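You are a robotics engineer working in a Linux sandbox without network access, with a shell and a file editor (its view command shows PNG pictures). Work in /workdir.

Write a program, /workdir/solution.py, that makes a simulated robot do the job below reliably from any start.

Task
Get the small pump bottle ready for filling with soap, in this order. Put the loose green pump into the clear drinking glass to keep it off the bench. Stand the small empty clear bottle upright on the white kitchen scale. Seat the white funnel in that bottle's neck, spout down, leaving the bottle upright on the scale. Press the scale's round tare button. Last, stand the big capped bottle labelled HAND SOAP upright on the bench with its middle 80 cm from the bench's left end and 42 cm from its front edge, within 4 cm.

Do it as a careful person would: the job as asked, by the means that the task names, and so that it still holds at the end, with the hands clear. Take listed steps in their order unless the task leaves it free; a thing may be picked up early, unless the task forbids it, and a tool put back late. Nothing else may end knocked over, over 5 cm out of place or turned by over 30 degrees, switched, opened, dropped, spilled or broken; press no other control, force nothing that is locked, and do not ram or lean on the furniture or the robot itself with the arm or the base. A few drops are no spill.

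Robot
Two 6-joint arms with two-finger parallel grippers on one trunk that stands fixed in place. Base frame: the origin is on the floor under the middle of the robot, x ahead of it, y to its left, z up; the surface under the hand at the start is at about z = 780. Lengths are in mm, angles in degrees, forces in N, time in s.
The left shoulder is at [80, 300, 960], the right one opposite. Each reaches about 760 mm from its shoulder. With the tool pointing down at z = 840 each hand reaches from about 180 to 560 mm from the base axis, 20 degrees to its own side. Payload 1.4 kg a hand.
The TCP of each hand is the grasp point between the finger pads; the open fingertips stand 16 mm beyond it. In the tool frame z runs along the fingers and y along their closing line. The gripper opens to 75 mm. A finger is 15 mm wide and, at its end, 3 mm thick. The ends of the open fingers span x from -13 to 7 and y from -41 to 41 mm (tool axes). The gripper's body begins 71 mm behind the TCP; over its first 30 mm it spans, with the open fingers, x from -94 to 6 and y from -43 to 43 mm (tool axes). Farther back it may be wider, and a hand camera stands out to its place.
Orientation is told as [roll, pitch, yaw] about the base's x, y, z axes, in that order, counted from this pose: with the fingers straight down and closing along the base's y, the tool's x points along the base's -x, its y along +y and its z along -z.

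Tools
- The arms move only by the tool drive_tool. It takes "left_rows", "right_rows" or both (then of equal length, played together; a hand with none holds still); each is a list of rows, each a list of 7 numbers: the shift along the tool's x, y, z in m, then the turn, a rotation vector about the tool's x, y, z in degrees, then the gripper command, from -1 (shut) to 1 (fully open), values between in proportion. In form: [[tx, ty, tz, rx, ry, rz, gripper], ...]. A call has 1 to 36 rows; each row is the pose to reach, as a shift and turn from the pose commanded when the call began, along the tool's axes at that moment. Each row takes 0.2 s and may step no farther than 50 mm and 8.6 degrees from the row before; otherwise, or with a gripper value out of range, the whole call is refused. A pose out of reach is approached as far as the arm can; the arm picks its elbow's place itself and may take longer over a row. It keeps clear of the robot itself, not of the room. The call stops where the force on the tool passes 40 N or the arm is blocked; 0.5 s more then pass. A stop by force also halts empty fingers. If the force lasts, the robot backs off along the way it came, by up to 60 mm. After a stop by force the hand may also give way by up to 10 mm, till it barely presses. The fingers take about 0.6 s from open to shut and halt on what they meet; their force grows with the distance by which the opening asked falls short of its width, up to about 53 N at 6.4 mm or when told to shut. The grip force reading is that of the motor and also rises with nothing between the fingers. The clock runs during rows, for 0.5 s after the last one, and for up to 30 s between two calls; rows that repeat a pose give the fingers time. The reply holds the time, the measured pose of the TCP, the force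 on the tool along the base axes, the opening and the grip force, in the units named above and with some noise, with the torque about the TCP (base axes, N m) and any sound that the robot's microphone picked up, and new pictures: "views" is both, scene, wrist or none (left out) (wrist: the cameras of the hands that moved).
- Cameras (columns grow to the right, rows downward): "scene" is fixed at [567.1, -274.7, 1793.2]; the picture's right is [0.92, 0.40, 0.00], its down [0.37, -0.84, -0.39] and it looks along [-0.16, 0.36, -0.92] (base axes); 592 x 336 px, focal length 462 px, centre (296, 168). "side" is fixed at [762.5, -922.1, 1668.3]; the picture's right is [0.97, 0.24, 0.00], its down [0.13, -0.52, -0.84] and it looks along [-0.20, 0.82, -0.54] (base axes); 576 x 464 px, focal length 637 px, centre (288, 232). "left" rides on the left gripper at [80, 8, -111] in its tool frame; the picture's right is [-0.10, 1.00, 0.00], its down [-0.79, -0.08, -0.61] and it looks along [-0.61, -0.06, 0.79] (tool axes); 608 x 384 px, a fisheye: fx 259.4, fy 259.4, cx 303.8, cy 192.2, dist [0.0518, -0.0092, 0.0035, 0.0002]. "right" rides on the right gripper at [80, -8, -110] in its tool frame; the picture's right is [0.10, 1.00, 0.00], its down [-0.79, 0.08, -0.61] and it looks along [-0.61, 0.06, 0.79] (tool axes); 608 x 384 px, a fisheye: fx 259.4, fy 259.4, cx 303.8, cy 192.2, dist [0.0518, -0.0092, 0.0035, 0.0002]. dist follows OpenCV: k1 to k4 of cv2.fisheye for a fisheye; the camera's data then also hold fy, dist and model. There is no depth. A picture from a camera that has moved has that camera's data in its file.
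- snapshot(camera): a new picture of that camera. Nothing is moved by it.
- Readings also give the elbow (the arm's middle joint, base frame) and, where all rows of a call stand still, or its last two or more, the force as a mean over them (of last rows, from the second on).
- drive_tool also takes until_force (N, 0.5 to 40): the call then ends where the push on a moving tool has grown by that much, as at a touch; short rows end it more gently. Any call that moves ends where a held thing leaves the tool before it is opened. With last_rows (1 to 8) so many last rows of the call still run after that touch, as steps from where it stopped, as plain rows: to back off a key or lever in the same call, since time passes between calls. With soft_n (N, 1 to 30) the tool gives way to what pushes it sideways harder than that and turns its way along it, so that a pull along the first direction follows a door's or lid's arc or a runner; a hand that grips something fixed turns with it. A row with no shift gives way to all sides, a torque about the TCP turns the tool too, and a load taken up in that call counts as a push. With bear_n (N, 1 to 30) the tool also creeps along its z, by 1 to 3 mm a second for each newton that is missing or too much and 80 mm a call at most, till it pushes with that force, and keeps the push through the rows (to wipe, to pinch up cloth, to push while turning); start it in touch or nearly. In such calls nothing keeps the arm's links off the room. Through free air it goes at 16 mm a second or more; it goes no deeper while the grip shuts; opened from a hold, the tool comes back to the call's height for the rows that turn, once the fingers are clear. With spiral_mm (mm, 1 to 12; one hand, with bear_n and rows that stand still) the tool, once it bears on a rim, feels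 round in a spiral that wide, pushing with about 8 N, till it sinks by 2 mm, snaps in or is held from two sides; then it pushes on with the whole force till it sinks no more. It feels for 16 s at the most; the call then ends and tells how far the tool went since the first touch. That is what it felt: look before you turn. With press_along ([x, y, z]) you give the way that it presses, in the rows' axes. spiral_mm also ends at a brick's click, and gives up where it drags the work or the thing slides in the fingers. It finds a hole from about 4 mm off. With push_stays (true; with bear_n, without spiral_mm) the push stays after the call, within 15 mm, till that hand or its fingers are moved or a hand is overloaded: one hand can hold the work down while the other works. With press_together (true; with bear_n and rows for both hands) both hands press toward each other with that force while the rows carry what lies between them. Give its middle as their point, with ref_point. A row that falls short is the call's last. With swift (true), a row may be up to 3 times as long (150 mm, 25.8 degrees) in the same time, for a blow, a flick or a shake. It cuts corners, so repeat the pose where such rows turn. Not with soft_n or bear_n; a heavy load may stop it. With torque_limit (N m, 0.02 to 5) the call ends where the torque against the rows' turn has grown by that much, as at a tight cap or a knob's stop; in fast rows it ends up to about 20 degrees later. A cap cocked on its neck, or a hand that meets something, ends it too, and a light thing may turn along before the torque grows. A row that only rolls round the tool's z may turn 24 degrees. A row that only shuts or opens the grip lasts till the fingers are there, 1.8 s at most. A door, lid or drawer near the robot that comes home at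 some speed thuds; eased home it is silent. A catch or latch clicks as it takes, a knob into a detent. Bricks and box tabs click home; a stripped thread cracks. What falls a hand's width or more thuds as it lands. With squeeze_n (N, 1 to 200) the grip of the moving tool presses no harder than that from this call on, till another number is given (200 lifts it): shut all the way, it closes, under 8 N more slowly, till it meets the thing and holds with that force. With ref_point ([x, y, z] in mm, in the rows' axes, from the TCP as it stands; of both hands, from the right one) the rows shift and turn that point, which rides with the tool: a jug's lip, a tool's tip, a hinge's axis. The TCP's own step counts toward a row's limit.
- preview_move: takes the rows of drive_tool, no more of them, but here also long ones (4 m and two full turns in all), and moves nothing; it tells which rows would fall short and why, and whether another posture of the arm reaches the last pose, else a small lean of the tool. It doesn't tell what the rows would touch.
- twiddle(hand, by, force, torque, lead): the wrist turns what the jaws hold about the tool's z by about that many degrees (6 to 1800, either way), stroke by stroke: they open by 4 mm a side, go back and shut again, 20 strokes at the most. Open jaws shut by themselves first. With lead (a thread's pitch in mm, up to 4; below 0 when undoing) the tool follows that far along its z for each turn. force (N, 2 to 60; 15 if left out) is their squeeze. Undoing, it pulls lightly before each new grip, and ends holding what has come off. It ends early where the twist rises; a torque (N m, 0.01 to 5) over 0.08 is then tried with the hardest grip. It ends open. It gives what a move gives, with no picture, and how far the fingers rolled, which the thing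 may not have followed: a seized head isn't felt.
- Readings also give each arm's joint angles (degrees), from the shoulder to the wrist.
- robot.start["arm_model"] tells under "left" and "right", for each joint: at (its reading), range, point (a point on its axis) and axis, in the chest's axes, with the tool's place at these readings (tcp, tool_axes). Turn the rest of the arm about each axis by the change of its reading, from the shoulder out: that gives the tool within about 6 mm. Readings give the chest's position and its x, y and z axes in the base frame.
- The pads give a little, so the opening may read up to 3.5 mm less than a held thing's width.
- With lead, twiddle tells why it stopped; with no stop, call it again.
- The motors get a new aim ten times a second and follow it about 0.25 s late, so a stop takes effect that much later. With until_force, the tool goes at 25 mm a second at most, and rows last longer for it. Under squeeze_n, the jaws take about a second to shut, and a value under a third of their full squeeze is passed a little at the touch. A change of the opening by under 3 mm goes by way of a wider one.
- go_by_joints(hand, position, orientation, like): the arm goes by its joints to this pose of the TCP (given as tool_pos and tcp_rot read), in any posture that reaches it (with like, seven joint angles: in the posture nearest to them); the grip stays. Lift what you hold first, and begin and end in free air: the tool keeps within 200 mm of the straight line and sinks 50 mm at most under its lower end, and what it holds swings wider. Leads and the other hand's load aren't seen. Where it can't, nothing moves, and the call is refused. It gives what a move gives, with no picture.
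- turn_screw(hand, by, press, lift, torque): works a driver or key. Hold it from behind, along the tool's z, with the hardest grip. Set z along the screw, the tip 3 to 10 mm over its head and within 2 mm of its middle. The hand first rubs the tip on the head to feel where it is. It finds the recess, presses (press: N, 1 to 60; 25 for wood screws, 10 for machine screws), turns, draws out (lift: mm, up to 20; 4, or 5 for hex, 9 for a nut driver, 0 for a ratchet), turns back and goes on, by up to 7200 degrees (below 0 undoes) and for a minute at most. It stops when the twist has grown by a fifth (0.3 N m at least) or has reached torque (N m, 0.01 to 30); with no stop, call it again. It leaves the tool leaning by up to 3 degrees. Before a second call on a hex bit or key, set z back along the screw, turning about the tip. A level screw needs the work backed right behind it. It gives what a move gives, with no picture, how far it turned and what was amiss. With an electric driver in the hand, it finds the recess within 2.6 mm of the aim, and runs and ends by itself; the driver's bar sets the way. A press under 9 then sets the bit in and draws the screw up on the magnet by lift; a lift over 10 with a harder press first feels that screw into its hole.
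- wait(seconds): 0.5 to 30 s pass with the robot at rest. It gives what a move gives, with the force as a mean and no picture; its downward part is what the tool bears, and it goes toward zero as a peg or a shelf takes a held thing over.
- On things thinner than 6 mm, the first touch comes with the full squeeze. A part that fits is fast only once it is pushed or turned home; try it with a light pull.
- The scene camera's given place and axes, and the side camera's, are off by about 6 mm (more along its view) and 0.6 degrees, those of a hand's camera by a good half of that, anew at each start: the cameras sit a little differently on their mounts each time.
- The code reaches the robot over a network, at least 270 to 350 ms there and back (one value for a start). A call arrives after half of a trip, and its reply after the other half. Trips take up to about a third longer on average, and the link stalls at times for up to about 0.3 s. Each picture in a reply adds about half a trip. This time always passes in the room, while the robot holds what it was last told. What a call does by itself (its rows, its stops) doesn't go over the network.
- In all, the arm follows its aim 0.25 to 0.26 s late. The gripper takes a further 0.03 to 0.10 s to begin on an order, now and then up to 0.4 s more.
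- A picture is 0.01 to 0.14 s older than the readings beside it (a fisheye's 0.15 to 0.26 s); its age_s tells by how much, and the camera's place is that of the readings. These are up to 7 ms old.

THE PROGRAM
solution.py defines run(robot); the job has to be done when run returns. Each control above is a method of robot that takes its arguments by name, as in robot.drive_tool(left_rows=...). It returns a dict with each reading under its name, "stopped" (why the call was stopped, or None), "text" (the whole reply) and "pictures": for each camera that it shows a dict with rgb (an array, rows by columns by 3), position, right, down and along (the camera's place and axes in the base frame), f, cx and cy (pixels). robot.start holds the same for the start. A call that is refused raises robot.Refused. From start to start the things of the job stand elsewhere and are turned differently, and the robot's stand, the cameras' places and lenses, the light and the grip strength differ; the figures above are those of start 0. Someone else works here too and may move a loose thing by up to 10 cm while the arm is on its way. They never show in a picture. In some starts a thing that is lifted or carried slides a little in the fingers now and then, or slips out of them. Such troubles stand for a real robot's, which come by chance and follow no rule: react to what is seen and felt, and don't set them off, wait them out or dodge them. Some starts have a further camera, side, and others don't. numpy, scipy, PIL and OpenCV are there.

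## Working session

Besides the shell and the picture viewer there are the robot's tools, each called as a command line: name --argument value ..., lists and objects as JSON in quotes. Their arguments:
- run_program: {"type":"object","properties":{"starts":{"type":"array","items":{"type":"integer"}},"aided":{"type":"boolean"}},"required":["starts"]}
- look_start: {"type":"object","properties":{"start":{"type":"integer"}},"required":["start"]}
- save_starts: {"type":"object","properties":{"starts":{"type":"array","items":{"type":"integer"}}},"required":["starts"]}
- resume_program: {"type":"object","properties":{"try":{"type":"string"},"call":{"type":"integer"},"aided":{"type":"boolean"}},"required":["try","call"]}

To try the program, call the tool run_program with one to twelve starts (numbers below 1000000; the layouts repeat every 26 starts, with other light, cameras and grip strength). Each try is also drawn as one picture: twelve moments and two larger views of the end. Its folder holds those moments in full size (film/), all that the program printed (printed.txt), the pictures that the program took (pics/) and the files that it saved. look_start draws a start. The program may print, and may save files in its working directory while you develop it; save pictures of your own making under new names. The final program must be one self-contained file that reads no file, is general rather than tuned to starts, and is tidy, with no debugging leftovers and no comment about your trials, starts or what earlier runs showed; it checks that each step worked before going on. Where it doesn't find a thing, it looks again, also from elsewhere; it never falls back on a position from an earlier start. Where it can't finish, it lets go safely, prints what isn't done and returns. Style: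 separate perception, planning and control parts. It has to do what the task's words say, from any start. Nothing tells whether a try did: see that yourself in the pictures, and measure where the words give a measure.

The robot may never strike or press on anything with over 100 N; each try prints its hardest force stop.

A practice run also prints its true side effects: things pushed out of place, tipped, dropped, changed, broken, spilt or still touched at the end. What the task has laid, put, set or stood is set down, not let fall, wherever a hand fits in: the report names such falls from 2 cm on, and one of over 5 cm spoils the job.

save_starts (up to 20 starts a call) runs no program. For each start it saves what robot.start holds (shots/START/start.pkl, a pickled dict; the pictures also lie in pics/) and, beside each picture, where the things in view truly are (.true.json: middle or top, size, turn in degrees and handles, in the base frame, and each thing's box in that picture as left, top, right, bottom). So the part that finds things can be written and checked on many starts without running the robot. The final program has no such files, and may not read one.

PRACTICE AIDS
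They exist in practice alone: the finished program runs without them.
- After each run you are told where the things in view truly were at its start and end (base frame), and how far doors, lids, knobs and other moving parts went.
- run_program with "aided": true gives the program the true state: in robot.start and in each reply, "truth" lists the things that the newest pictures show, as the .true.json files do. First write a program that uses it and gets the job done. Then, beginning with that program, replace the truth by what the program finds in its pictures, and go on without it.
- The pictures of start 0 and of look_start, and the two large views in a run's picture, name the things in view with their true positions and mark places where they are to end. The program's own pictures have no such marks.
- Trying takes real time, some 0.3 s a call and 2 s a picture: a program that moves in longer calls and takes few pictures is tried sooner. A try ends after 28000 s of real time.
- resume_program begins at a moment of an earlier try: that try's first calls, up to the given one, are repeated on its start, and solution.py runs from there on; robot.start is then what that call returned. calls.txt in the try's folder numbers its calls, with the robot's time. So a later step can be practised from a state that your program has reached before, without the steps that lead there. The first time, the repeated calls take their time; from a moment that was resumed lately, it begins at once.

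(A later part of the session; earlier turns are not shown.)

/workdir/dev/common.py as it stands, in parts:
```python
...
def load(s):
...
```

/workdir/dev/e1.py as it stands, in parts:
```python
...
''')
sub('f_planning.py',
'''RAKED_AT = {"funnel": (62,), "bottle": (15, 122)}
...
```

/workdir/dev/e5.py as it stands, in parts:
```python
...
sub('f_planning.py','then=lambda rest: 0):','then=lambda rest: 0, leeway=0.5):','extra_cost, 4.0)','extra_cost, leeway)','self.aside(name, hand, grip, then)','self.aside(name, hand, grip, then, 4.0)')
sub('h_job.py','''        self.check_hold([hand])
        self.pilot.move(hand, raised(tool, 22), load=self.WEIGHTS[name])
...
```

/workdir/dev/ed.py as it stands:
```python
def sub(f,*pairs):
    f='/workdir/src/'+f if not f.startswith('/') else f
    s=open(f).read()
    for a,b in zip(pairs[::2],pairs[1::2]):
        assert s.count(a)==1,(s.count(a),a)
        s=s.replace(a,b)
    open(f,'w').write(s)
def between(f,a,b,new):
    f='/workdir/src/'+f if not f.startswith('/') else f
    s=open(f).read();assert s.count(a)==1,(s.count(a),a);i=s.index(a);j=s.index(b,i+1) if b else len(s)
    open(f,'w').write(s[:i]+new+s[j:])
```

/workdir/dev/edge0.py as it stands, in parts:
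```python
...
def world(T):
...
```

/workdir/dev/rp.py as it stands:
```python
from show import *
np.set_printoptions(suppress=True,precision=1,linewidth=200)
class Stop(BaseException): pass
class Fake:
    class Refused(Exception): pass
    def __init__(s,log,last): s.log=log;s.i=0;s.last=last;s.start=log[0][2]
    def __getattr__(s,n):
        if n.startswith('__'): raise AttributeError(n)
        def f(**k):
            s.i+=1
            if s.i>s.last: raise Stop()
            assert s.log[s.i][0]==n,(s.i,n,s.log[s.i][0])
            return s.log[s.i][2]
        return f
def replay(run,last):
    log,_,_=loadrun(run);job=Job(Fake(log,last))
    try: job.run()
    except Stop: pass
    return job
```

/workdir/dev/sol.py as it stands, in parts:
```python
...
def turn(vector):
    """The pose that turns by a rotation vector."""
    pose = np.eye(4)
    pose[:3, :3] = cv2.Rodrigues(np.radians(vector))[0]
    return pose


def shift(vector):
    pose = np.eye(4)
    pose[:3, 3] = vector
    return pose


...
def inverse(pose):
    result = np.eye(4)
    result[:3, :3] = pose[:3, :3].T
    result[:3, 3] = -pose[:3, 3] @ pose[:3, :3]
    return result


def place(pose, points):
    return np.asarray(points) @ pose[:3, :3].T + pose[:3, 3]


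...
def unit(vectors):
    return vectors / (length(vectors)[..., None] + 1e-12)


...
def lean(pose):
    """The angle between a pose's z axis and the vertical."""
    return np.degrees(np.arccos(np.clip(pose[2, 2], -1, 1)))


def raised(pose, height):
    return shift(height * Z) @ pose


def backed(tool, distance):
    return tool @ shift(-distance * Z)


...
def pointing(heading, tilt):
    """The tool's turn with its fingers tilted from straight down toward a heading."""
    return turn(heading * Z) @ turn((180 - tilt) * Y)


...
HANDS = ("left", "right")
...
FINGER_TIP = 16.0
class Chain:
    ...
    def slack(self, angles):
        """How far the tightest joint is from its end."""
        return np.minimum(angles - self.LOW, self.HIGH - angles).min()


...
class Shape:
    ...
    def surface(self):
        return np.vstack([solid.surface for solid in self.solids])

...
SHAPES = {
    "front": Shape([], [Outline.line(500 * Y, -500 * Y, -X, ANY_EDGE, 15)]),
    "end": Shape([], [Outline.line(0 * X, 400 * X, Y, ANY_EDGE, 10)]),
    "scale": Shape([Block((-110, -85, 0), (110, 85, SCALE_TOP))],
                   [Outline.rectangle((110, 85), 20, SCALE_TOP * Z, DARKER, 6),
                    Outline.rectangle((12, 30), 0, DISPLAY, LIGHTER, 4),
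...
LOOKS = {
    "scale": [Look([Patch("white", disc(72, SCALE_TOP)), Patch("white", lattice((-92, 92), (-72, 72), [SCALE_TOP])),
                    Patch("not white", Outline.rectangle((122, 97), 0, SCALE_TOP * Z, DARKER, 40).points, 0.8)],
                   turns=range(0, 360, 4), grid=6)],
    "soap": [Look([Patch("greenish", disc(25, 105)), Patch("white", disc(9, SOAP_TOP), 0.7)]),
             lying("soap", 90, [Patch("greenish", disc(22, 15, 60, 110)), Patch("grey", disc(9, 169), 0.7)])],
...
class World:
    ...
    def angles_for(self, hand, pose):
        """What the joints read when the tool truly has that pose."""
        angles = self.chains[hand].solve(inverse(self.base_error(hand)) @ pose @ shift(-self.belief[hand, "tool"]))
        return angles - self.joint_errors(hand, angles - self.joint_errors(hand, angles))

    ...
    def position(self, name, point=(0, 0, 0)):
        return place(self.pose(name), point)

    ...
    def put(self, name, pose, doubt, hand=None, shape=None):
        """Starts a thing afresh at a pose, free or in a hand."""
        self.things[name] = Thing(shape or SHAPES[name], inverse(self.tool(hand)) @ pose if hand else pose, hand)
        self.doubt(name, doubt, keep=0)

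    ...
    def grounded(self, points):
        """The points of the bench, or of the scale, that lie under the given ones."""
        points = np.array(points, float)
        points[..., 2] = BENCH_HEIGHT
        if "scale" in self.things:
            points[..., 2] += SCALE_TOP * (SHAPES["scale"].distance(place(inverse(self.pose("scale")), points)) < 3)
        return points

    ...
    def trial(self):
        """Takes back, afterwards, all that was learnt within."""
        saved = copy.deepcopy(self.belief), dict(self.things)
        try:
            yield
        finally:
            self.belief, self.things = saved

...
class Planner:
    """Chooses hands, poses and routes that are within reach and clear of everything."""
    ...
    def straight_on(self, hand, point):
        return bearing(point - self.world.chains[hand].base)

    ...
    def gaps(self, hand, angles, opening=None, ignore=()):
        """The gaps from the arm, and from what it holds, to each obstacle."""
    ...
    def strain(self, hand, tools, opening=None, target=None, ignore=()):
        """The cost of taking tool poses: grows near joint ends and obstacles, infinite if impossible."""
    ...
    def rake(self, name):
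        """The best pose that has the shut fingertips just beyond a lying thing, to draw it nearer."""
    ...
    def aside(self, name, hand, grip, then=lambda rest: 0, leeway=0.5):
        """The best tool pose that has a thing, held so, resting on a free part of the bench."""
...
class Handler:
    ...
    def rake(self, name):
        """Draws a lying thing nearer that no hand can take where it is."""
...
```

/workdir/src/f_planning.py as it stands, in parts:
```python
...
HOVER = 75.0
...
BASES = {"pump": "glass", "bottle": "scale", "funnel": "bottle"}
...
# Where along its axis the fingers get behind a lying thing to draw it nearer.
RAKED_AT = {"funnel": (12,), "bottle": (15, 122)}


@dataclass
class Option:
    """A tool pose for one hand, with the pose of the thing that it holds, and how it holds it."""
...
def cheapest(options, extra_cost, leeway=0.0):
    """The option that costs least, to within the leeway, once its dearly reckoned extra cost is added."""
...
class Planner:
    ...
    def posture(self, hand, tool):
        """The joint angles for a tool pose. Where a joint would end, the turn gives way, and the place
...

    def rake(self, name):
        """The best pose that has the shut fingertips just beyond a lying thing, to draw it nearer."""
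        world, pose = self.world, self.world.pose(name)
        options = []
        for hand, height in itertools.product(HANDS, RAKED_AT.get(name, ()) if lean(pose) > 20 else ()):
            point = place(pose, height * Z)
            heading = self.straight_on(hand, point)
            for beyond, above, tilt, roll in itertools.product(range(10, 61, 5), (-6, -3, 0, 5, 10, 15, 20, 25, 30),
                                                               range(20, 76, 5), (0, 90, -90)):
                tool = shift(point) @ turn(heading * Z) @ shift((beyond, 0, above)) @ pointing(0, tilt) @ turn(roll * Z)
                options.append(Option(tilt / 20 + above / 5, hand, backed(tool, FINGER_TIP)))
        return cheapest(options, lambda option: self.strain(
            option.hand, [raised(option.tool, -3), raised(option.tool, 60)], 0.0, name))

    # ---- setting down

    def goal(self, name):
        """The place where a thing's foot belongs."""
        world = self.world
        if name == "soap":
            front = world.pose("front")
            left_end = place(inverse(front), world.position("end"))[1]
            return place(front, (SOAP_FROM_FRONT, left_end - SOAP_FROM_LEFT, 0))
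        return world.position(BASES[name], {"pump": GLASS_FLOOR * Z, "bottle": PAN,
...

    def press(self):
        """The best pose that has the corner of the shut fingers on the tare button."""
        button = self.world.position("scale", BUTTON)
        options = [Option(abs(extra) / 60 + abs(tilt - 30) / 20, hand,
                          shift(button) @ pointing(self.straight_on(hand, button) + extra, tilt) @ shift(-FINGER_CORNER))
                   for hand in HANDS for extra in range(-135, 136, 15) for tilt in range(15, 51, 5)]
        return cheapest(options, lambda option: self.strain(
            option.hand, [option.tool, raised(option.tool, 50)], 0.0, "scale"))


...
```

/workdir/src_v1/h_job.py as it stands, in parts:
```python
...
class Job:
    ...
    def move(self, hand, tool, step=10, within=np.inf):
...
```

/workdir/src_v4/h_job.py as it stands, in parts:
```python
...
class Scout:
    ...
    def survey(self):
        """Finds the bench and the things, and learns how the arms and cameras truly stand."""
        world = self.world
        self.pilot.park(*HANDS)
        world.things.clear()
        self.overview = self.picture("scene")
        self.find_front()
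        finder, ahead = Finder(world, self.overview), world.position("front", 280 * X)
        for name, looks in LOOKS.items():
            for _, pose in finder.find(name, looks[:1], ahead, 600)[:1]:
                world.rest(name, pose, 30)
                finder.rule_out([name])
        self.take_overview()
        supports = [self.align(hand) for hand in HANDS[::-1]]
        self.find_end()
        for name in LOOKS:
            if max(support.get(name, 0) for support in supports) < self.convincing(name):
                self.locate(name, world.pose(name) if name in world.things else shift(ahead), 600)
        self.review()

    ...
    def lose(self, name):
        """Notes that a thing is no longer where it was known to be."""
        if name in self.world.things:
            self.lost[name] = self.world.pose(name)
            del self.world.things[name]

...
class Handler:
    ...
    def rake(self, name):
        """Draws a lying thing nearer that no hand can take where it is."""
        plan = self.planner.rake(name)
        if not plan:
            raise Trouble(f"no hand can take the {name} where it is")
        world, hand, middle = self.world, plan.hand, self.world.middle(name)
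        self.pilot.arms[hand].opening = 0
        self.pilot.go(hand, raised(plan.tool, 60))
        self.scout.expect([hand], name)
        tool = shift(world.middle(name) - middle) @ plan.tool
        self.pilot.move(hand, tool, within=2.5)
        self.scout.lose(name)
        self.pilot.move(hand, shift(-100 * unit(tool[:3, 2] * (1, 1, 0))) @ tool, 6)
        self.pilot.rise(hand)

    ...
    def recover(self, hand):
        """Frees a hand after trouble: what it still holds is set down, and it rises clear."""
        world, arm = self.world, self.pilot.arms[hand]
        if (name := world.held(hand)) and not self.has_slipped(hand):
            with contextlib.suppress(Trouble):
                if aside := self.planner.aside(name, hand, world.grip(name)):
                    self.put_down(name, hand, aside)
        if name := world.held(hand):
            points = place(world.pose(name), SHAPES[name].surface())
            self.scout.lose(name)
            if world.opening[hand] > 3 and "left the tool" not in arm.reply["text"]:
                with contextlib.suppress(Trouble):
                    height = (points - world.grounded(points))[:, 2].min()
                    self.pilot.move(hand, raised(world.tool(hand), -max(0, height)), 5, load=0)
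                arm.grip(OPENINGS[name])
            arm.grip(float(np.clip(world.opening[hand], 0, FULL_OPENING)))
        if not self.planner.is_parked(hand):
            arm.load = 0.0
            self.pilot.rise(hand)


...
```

```bash
cd /workdir/dev; ./tr 024_start23 68 125 150 | grep -v "look scene"
```

```text
 68 CHOOSE funnel
 68 look right [ 0.9 1.9 -0.4] sca0.94 soa0.64 bot0.77 end0.86
 68 try funnel 0.77 [ 702. -108. 798.] 67 118
 68 try funnel 0.29 [682. -92. 799.] 67 -8
 68 try funnel 0.52 [705. -86. 794.] 73 -149
 68 try funnel 0.40 [677. -69. 795.] 73 -89
 68 try funnel 0.41 [ 693. -104. 800.] 65 -177
 68 look right [-0.2 -0.1 0.1] fun0.77
 68 BRING funnel
 68 plan grasp funnel None
 68 RAKE funnel
 69 move right t 192.5 [ 708.8 -129.5 879.4] err [-1.6 -0.8 2.2] F [-7.5 -2. -0.3] w 0.0
 70 look right [-0.2 2.3 1. ] soa0.58 fun0.83
 71 move right t 195.9 [ 709.1 -128.5 815.6] err [-1.4 0.3 -1.4] F [-3.6 0.1 1.2] w 0.0
 71 LOSE funnel
 72 move right t 200.7 [ 614.9 -155.8 816.9] err [ 1.1 -1.1 -0.1] F [ 4.9 2.3 -1.3] w 0.0
 73 move right t 204.1 [ 614.3 -158.1 1012. ] err [-0.7 -1.9 0.9] F [ 2.6 2.2 -1.8] w 0.0
 73 REVIEW
 74 move right t 209.6 [ 81.4 -526. 1046.3] err [ 1. -1. 1.9] F [ 1.3 -0.8 2.1] w 0.0
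 75 LOCATE funnel
 75 find funnel scene 0.60[ 573. -393.] 0.56[ 637. -285.] 0.53[ 930. -180.] 0.53[ 597. -445.]
 75 find funnel scene 0.76[ 717. -138.] 0.53[642. -90.] 0.50[739. -75.] 0.42[ 762. -537.]
 75 VIEW
 76 move right t 217.1 [ 552.7 -154.4 966.9] err [ 1.1 -0.2 1.4] F [-2.6 -1.8 -0.2] w 0.0
 77 CHOOSE funnel
 77 look right [ 0.3 -0. -0.8] sca0.94 soa0.61 bot0.84 end0.94
 77 try funnel 0.77 [ 699. -110. 798.] 68 122
 77 try funnel 0.77 [ 701. -109. 797.] 68 122
 77 try funnel 0.29 [674. -96. 799.] 67 -10
 77 try funnel 0.44 [702. -94. 794.] 74 -155
 77 try funnel 0.29 [696. -95. 800.] 66 -50
 77 look right [-0.1 -0.1 0.1] fun0.77
 77 BRING funnel
 77 plan grasp funnel None
 77 RAKE funnel
 78 move right t 226.1 [ 709.2 -130.5 874.5] err [ 0.4 -1.4 1.6] F [-13.2 -2.8 -0.1] w 0.0
 79 look right [-1.1 1.7 0.2] soa0.58 fun0.78
 80 move right t 229.6 [ 708.8 -129. 811.5] err [-0.8 0.6 -0. ] F [-0.6 -0.4 1.7] w 0.0
 80 LOSE funnel
 81 true small funnel [702, -112, 799] -> [694, -116, 799]
 81 move right t 234.4 [ 613.4 -155.2 811.7] err [0.4 0.1 0.1] F [ 5.2 1.3 -2.1] w 0.0
 82 move right t 237.8 [ 612.6 -156.4 1011.3] err [-0.9 -1. 0.3] F [-0.1 -1. -2.2] w 0.0
 82 REVIEW
 83 move right t 243.3 [ 78.3 -525.3 1043.3] err [-1.8 -0.6 -0.4] F [ 1.3 -1.8 2.1] w 0.0
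 84 LOCATE funnel
 84 find funnel scene 0.61[ 572. -393.] 0.58[660. -98.] 0.57[ 631. -284.] 0.54[ 595. -436.]
 84 find funnel scene 0.80[ 713. -138.] 0.55[727. -72.] 0.55[ 634. -108.] 0.46[ 766. -550.]
 84 VIEW
 85 move right t 250.8 [ 543.7 -155. 966.4] err [-0.3 1.9 0.9] F [-5.2 -3. -0.8] w 0.0
 86 CHOOSE funnel
 86 look right [ 0.1 0.2 -0.5] sca0.95 soa0.62 bot0.84 end0.85
 86 try funnel 0.79 [ 691. -114. 798.] 68 130
 86 try funnel 0.79 [ 693. -113. 797.] 68 130
 86 try funnel 0.27 [697. -88. 799.] 67 -152
 86 try funnel 0.32 [ 667. -106. 799.] 67 2
 86 look right [-0. 0. 0.] fun0.79
 86 BRING funnel
 86 plan grasp funnel None
 86 RAKE funnel
 87 move right t 259.4 [ 712.8 -127. 873.2] err [3.7 2.8 4.5] F [4.3 2.6 1.3] w 0.0
 88 look right [-0.2 1.6 -0.2] soa0.61 fun0.89
 89 move right t 262.9 [ 708.3 -131.8 805.6] err [-1. -1.4 -2.8] F [0.2 0.3 1.8] w 0.0
 89 LOSE funnel
 90 true small funnel [694, -116, 799] -> [675, -126, 799]
 90 move right t 267.8 [ 612.7 -155.1 809.3] err [0.2 0.6 0.9] F [ 3.8 0.7 -1.5] w 0.0
 91 move right t 271.4 [ 614.1 -155.8 1001.6] err [ 1.4 -0.5 2.8] F [-0.3 -0.2 -2.9] w 0.0
 91 REVIEW
 92 move right t 276.9 [ 77.1 -523.8 1044.2] err [-3.5 1.7 0.5] F [ 1.5 -1.1 2.8] w 0.0
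 93 LOCATE funnel
 93 find funnel scene 0.61[ 571. -393.] 0.59[ 641. -108.] 0.56[ 594. -436.] 0.53[ 638. -284.]
 93 find funnel scene 0.82[ 700. -143.] 0.56[ 613. -126.] 0.55[ 672. -166.] 0.53[705. -78.]
 93 VIEW
 94 move right t 283.8 [ 554.3 -156.3 990. ] err [-1.6 0.4 0.2] F [-6.5 -1.7 -2.8] w 0.0
 95 CHOOSE funnel
 95 look right [0.6 0.5 0.5] sca0.96 soa0.56 bot0.81 end0.24
 95 try funnel 0.84 [ 674. -123. 798.] 68 142
 95 try funnel 0.84 [ 677. -122. 797.] 68 143
 95 try funnel 0.70 [ 664. -128. 801.] 65 139
 95 try funnel 0.30 [ 645. -117. 799.] 67 15
 95 try funnel 0.43 [675. -89. 798.] 69 -152
 95 look right [0. 0. 0.] fun0.85
 95 BRING funnel
 95 plan grasp funnel None
 95 PICK funnel
 96 move right t 319.3 [580.6 -70.8 905.4] err [-0.3 0.6 -0.2] F [0.1 1.2 2.1] w 74.7
 97 look right [ 2.8 -0.3 2.2] fro0.77 sca0.91 soa0.61 bot0.71 fun0.87
 98 move right t 322.3 [605.3 -84.5 873.1] err [-1.1 -0.2 1.6] F [-5.6 -3.6 0.3] w 74.7
 99 look right [-0.8 2.4 -0.3] sca0.96 soa0.62 fun0.87
100 move right t 325.3 [629.1 -96.2 842.1] err [-0.4 0.5 1.1] F [-6.2 -2.9 1. ] w 74.7
101 look right [-0.5 1. -0.3] sca0.96 soa0.59 fun0.85
102 move right t 328.1 [ 649.9 -106. 814.3] err [0.9 0. 0.1] F [-6.7 -3.8 0.8] w 74.7
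103 look right [-0.3 0.7 0.2] soa0.67 fun0.84
104 true small funnel [675, -126, 799] -> [678, -125, 799]
104 grip (0, 12) w 62.7 12.8
105 look right [-0.1 -0.4 -0.4] soa0.68 fun0.85 grip [ 28.7 3.6 62.6 -121.9 -103.8 34.8]
105 SEEK_IN_HAND funnel
105 look right [ 0. 0. -0.] fun0.85 grip [ 28.6 3.7 62.8 -121.8 -104.1 35. ]
105 look right [0. 0. 0.] fun0.85 grip [ 28.5 3.7 62.9 -122.4 -103.5 35.1]
105 PUT_DOWN funnel right
106 true small funnel [678, -125, 799] -> [679, -125, 821]
106 move right t 333.7 [ 653.6 -104.1 838.9] err [ 1. 0.5 -0.3] F [ 0.7 0.1 -1.7] w 62.7
107 look right [-0.2 -0.5 -0.6] soa0.70 fun0.80 grip [ 27.8 3.4 62.8 -122.2 -103.8 34.5]
107 SEEK_IN_HAND funnel
107 look right [0. 0. 0.] fun0.80 grip [ 27.7 3.3 62.9 -122.4 -103.6 34.5]
107 look right [0. 0. 0.] fun0.80 grip [ 27.7 3.4 62.9 -122.4 -103.6 34.6]
107 LOWER right
108 true small funnel [679, -125, 821] -> [404, -104, 819]
108 move right t 340.1 [375.4 -86.1 837. ] err [-0.9 0.8 -0.4] F [ 0.8 -0.1 2.1] w 62.7
109 look right [ 0.8 -0. -0.2] fro0.90 fun0.83 grip [ 28.3 3.4 63.2 -122. -103.9 34.7]
109 SEEK_IN_HAND funnel
109 look right [0. 0. 0.] fun0.83 grip [ 28.3 3.5 63.3 -121.9 -104. 34.7]
109 look right [0. 0. 0.] fun0.83 grip [ 28.4 3.4 63.2 -122.8 -103.2 34.9]
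109 REACH
109 REACH
110 true small funnel [404, -104, 819] -> [403, -104, 799]
110 move right t 343.6 [375.7 -86.9 817. ] err [ 0.5 -0.3 2.7] F [0.7 1.4 2.8] w 62.7
111 look right [-0.3 -0.5 0.3] fro0.96 fun0.86 grip [ 28.4 3.4 63.6 -121.7 -104.1 34.8]
111 SEEK_IN_HAND funnel
111 look right [-0. -0. 0.] fun0.87 grip [ 28.2 3.4 63.8 -121.4 -104.5 34.8]
111 look right [-0. -0. 0.] fun0.87 grip [ 28.3 3.4 63.7 -120.9 -104.9 34.7]
111 LET_GO right
112 true small funnel [403, -104, 799] -> [402, -107, 799]
112 grip (75,) w 74.7 0.0
113 look right [0.2 0.4 0.1] fro0.96 fun0.89
114 move right t 349.2 [332.3 -68. 873.2] err [-1.2 -1.1 -1.3] F [ 0.7 -0.6 -1.1] w 74.7
115 look right [ 0.2 -0.7 -0.9] fro0.76 sca0.92 pum0.47 gla0.86 fun0.84
115 REVIEW
116 move right t 357.8 [ 80.5 -520.8 1044.9] err [-0.8 0.9 1. ] F [ 1.8 -1.2 1.2] w 74.7
117 BRING funnel
117 plan grasp funnel ('left', 3.6, 'tilt', 20)
117 PICK funnel
118 move left t 365.2 [329.1 -74.9 926.1] err [-1.4 -0.7 1.9] F [-2.8 4.3 -1. ] w 75.0
119 look left [ 0.2 0.2 -0.3] fro0.87 sca0.93 soa0.64 pum0.04 fun0.88
120 move left t 368.2 [343.6 -77.9 881.7] err [-0.2 2.5 -0.6] F [-1.4 2.1 1.2] w 75.0
121 look left [-1.1 -0.8 0. ] fro0.85 sca0.92 soa0.62 fun0.81
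122 move left t 371.0 [353.7 -83.7 844.9] err [-2.6 0.8 -0. ] F [-2.4 1.4 0.9] w 75.0
123 move left t 372.6 [356.5 -84.1 844.7] err [ 0.4 0.6 -0.2] F [-3.7 5.1 0.6] w 75.0
124 look left [-0. 0.5 -1.1] fro0.85 soa0.55 fun0.84
125 move left t 375.4 [365.8 -87.6 813.1] err [-0.6 0.3 0.6] F [-2.2 3. 0.9] w 75.0
```

View /workdir/runs/024_start23/film.png

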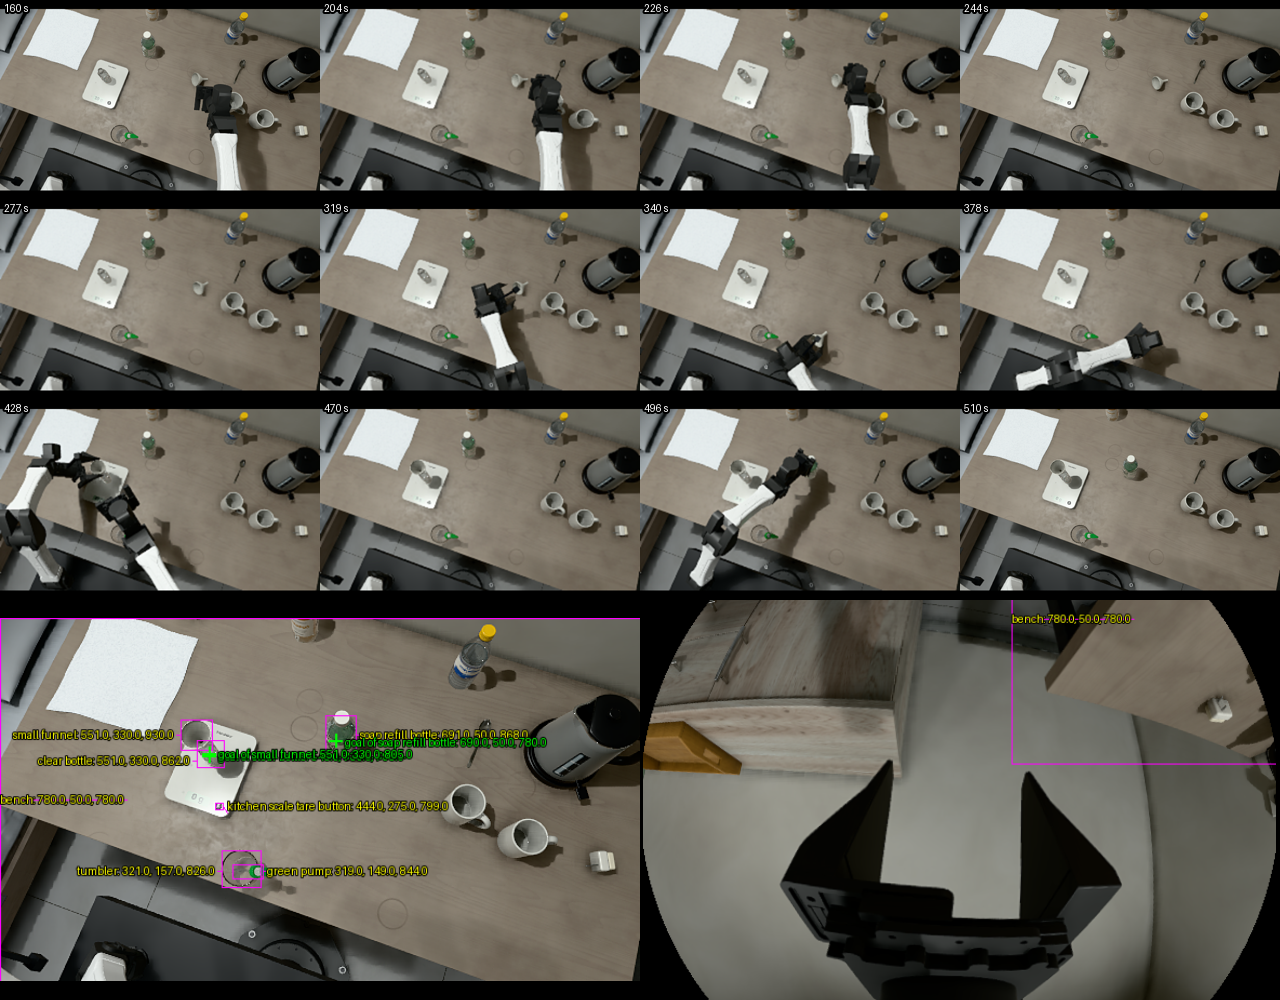

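```bash
cd /workdir/dev; export OMP_NUM_THREADS=1; cat > t50.py <<'EOF'
from rp import *
w=pickle.load(open('w23.pkl','rb'));pl=Planner(w)
p=pl.rake('funnel');print(p.cost,p.hand,180-lean(p.tool),w.angles_for(p.hand,p.tool),place(p.tool,16*Z),w.position('funnel',12*Z))
point=w.position('funnel',12*Z);hand='right';heading=pl.straight_on(hand,point)
for above in (-3,0,5):
  for tilt in (35,40,45,50,55):
    for roll in (0,90,-90):
      for beyond in (15,20,25,30):
        tool = backed(shift(point) @ turn(heading * Z) @ shift((beyond, 0, above)) @ pointing(0, tilt) @ turn(roll * Z),16)
        s=pl.strain(hand,[raised(tool,-3),raised(tool,60)],0.,'funnel')
        if s<np.inf:
            a=w.angles_for(hand,raised(tool,-3))
            print(above,tilt,roll,beyond,round(s,1),round(w.chains[hand].slack(a)),{k[1]:round(v) for k,v in pl.gaps(hand,a,0.).items() if v<30})
EOF
python t50.py
```

```text
2.501109738210727 right 50.0 [10.2 72.9 35.7 20.3 -3.4 86.3] [ 742.  -119.6  787.8] [ 713.  -127.2  787.8]
0 45 90 25 1.3 13 {'bench': 3, 'clutter': 15, 'funnel': 0}
0 50 90 30 0.0 22 {'bench': 3, 'clutter': 7, 'funnel': 0}
5 45 90 20 0.5 18 {'bench': 8, 'clutter': 20, 'funnel': 2}
5 45 90 25 1.5 13 {'bench': 8, 'clutter': 20, 'funnel': 5}
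5 50 90 20 0.0 28 {'bench': 8, 'clutter': 12, 'funnel': 0}
5 50 90 25 0.0 25 {'bench': 8, 'clutter': 12, 'funnel': 3}
5 50 90 30 0.0 22 {'bench': 8, 'clutter': 12, 'funnel': 5}
5 55 90 25 0.0 31 {'bench': 7, 'clutter': 3, 'funnel': 1}
5 55 90 30 0.0 30 {'bench': 7, 'clutter': 3, 'funnel': 2}
```

```bash
cd /workdir/dev; export OMP_NUM_THREADS=1; cat > e2.py <<'EOF'
from ed import *
between('f_planning.py','    def rake(self, name):','    # ---- setting down','''    def rake(self, name):
        """The best pose that has the shut fingertips just beyond a lying thing, to draw it nearer."""
        pose, options = self.world.pose(name), []
        ways = list(itertools.product(range(20, 46, 5), (0, 4), range(-30, 31, 15), range(30, 71, 5), (0, 90, -90)))
        for hand, height in itertools.product(HANDS, RAKED_AT.get(name, ()) if lean(pose) > 20 else ()):
            point = place(pose, height * Z)
            outward = shift(point) @ turn(self.straight_on(hand, point) * Z)
            for beyond, above, extra, tilt, roll in ways:
                tips = outward @ shift((beyond, 0, above)) @ pointing(extra, tilt) @ turn(roll * Z)
                options.append(Option(tilt / 20 + above / 2 + abs(extra) / 30, hand, backed(tips, FINGER_TIP)))

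        def extra_cost(option):
            hand, tool = option.hand, option.tool
            strain = self.strain(hand, [raised(tool, -3), raised(tool, HOVER)], 0.0, name)
            return strain + self.strain(hand, [self.drawn_in(hand, tool)], 0.0, None, [name])

        return cheapest(options, extra_cost, 1.0)

    def drawn_in(self, hand, tool):
        """Where a raking stroke from that pose ends."""
        return shift(place(turn(self.straight_on(hand, tool[:3, 3]) * Z), -RAKE_STROKE * X)) @ tool

''')
sub('f_planning.py','''RAKED_AT = {"funnel": (12,), "bottle": (15, 122)}
''','''RAKED_AT = {"funnel": (12,), "bottle": (15, 122)}
RAKE_STROKE = 90.0
''')
sub('h_job.py','raised(plan.tool, 60))','raised(plan.tool, HOVER))','shift(-100 * unit(tool[:3, 2] * (1, 1, 0))) @ tool, 6)','self.planner.drawn_in(hand, tool), 6)')
EOF
python e2.py; python build.py hook.py; cat > t50.py <<'EOF'
from rp import *
j=replay('024_start23',68);w=j.world;pl=j.planner
t=time.time();p=pl.rake('funnel');print(p.cost,p.hand,180-lean(p.tool),w.angles_for(p.hand,p.tool),place(p.tool,16*Z),w.position('funnel',12*Z),time.time()-t)
print(pl.gaps(p.hand,w.angles_for(p.hand,p.tool),0.))
print(pl.gaps(p.hand,w.angles_for(p.hand,pl.drawn_in(p.hand,p.tool)),0.))
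h=w.clutter.heights
print(np.maximum(h[52:72,44:66]-780,0).astype(int)//20)
EOF
python t50.py
```

```text
Trouble: the funnel is not where it was
4.822174258878107 right 45.0 [13.7 69.6 37.4 27.8  9.9 99.3] [ 732.7 -122.6  792. ] [ 713.4 -127.7  788. ] 3.6765670776367188
{('arm', 'stand'): np.float64(147.37146667428365), ('arm', 'bench'): np.float64(9.865579728937519), ('arm', 'clutter'): np.float64(789.8655797289375), ('arm', 'scale'): np.float64(269.16686229055955), ('arm', 'soap'): np.float64(190.859918921242), ('arm', 'pump'): np.float64(276.78454829619767), ('arm', 'glass'): np.float64(293.7948748451684), ('arm', 'bottle'): np.float64(326.94061053226), ('arm', 'funnel'): np.float64(2.600913628114581)}
{('arm', 'stand'): np.float64(192.64278166930805), ('arm', 'bench'): np.float64(9.865577976220266), ('arm', 'clutter'): np.float64(5.220917226503275), ('arm', 'scale'): np.float64(292.38511262708954), ('arm', 'soap'): np.float64(257.334225213801), ('arm', 'pump'): np.float64(222.8478527250824), ('arm', 'glass'): np.float64(239.94002633625203), ('arm', 'bottle'): np.float64(346.53470666059053), ('arm', 'funnel'): np.float64(53.76419871866179)}
[[ 0  0  0  0  0  0  0  0  0  0  0  0  0  0  0  0  0  0  0  0  0  0]
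 [ 0  0  0  0  0  0  0  0  0  0  0  0  0  0  0  0  0  0  0  0  0  0]
 [ 0  0  0  0  0  0  0  0  0  0  0  0  0  0  0  0  0  0  0  0  0  0]
 [ 0  0  0  0  0  0  0  0  0  0  0  0  0  0  0  0  0  0  0  0  0  0]
 [ 0  0  0  0  0  0  0  0  0  0  0  0  0  0  0  0  0  0  0  0  0  0]
 [ 0  0  0  0  0  0  0  0  0  0  0  0  0  0  0  0  0  0  0  0  0  0]
 [ 0  0  0  0  0  0  0  0  0  0  0  0  0  0  0  0  0  0  0  0  0  0]
 [ 0  0  0  4  4  4  4  4  4  4  2  0  0  0  0  0  0  0  0  0  0  0]
 [ 0  0  1  4  4  4  4  4  4  4  2  0  0  0  0  0  0  0  0  0  0  0]
 [ 0  0  1  4  4  4  4  4  4  4  3  0  0  0  0  0  0  0  0  0  0  0]
 [ 0  0  1  4  4  4  4  4  4  4  3  0  0  0  0  0  0  0  0  0  0  0]
 [ 0  0  1  4  4  4  4  4  4  4  3  0  0  0  0  0  0  0  0  0  0  0]
 [ 0  0  1  4  4  4  4  4  4  4  3  0  0  0  0  0  0  0  0  0  0  0]
 [ 0  0  1  4  4  4  4  4  4  4  3  0  0  0  0  0  0  0  0  0  0  0]
 [ 0  0  1  3  3  3  3  3  3  3  3  0  0  0  0  0  0  0  0  0  0  0]
 [ 0  0  1  2  3  3  3  3  3  3  3  0  0  0  0  0  0  0  0  0  0  0]
 [ 0  0  0  1  1  1  1  1  1  1  1  0  0  0  0  0  0  0  0  0  0  0]
 [ 0  0  0  0  0  0  0  0  0  0  0  0  0  0  0  0  0  0  0  0  0  0]
 [10  0  0  0  0  0  0  0  0  0  0  0  0  0  0  0  0  0  0  0  0  0]
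 [10  0  0  0  0  0  0  0  0  0  0  0  0  0  0  0  0  0  0  0  0  0]]
```

```bash
cd /workdir/dev; export OMP_NUM_THREADS=1; cat > t51.py <<'EOF'
from rp import *
w=pickle.load(open('w23.pkl','rb'));pl=Planner(w)
for name,h in (('pump',0),('bottle',72),('funnel',70),('soap',169)):
    for ang in (-10,10,30,50,70,90,110,130,150):
        # angle between fingers and the thing's -z axis
        grip=inverse(shift(h*Z)@pointing(0,ang))
        with w.trial():
            w.put(name,w.tool('left')@grip,[1]*6,'left')
            t=time.time();p=pl.aside(name,'left',grip)
            print(name,ang,p and (round(p.cost,1),p.thing[:3,3].round(),round(lean(p.thing)),round(180-lean(p.tool))),round(time.time()-t,1))
EOF
timeout 550 python t51.py
```

```text
pump -10 (np.float64(17.4), array([446., 177., 864.]), 45, 35) 2.7
pump 10 (np.float64(17.3), array([446., 177., 864.]), 45, 55) 0.7
pump 30 (np.float64(17.8), array([446., 177., 864.]), 45, 15) 1.1
pump 50 (np.float64(2.5), array([364.,  34., 807.]), 87, 37) 0.2
pump 70 (np.float64(2.6), array([364.,  34., 807.]), 87, 17) 0.2
pump 90 (np.float64(2.3), array([436., 114., 807.]), 87, 3) 0.1
pump 110 (np.float64(2.3), array([436., 114., 807.]), 87, 23) 0.1
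pump 130 (np.float64(3.0), array([396.,  11., 807.]), 87, 43) 0.3
pump 150 None 2.9
bottle -10 (np.float64(2.5), array([450., 150., 780.]), 0, 10) 0.2
bottle 10 (np.float64(2.7), array([450., 150., 780.]), 0, 10) 0.1
bottle 30 (np.float64(2.4), array([450., 150., 780.]), 0, 30) 0.2
bottle 50 (np.float64(2.6), array([450., 150., 780.]), 0, 50) 0.2
bottle 70 (np.float64(4.2), array([450.,   0., 780.]), 0, 70) 0.8
bottle 90 (np.float64(4.3), array([440., 213., 804.]), 90, 0) 0.2
bottle 110 (np.float64(4.7), array([440., 213., 804.]), 90, 20) 0.2
bottle 130 (np.float64(5.2), array([452., 108., 804.]), 90, 40) 0.7
bottle 150 None 3.0
funnel -10 (np.float64(17.6), array([454., 125., 784.]), 45, 35) 3.4
funnel 10 (np.float64(18.5), array([451.,  75., 784.]), 45, 35) 4.5
funnel 30 (np.float64(3.4), array([448.,  17., 785.]), 67, 37) 0.4
funnel 50 (np.float64(2.6), array([380.,  23., 785.]), 67, 17) 0.2
funnel 70 (np.float64(2.3), array([445., 183., 785.]), 67, 3) 0.2
funnel 90 (np.float64(2.3), array([445., 183., 785.]), 67, 23) 0.2
funnel 110 (np.float64(2.7), array([448., 133., 785.]), 67, 43) 0.4
funnel 130 None 5.4
funnel 150 None 2.9
soap -10 (np.float64(4.4), array([450., 150., 780.]), 0, 10) 0.2
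soap 10 (np.float64(5.1), array([450., 150., 780.]), 0, 10) 0.2
soap 30 (np.float64(2.6), array([450., 150., 780.]), 0, 30) 0.2
soap 50 (np.float64(2.2), array([450., 150., 780.]), 0, 50) 0.1
soap 70 (np.float64(2.2), array([450., 150., 780.]), 0, 70) 0.2
soap 90 (np.float64(3.8), array([450., 150., 780.]), 0, 90) 0.4
soap 110 (np.float64(4.2), array([436., 237., 813.]), 90, 20) 0.2
soap 130 (np.float64(4.2), array([436., 237., 813.]), 90, 40) 0.2
soap 150 None 2.7
```

```bash
cd /workdir/dev; export OMP_NUM_THREADS=1; cat > e3.py <<'EOF'
from ed import *
sub('f_planning.py','''    def press(self):
''','''    def room_below(self, hand):
        """How far a hand can sink before it, or what it holds, meets something."""
        tool = self.world.tool(hand)
        return next((depth for depth in range(0, 400, 4)
                     if min(self.gaps(hand, self.posture(hand, raised(tool, -depth))).values()) < 0), 0)

    # ---- pressing

    def press(self):
''')
sub('h_job.py','''            points = place(world.pose(name), SHAPES[name].surface())
            self.scout.lose(name)
''','''            room = self.planner.room_below(hand)
            self.scout.lose(name)
''','''                    height = (points - world.grounded(points))[:, 2].min()
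                    self.pilot.move(hand, raised(world.tool(hand), -max(0, height)), 5, load=0)
''','''                    self.pilot.move(hand, raised(world.tool(hand), -room), 5, load=0)
''','''        for name in LOOKS:
            if name in self.lost:
''','''        for name in sorted(LOOKS, key=lambda name: name not in BASES.values()):
            if name in self.lost:
''')
EOF
python e3.py; python build.py hook.py; python -c "import sol"
```

```text
(no output)
```

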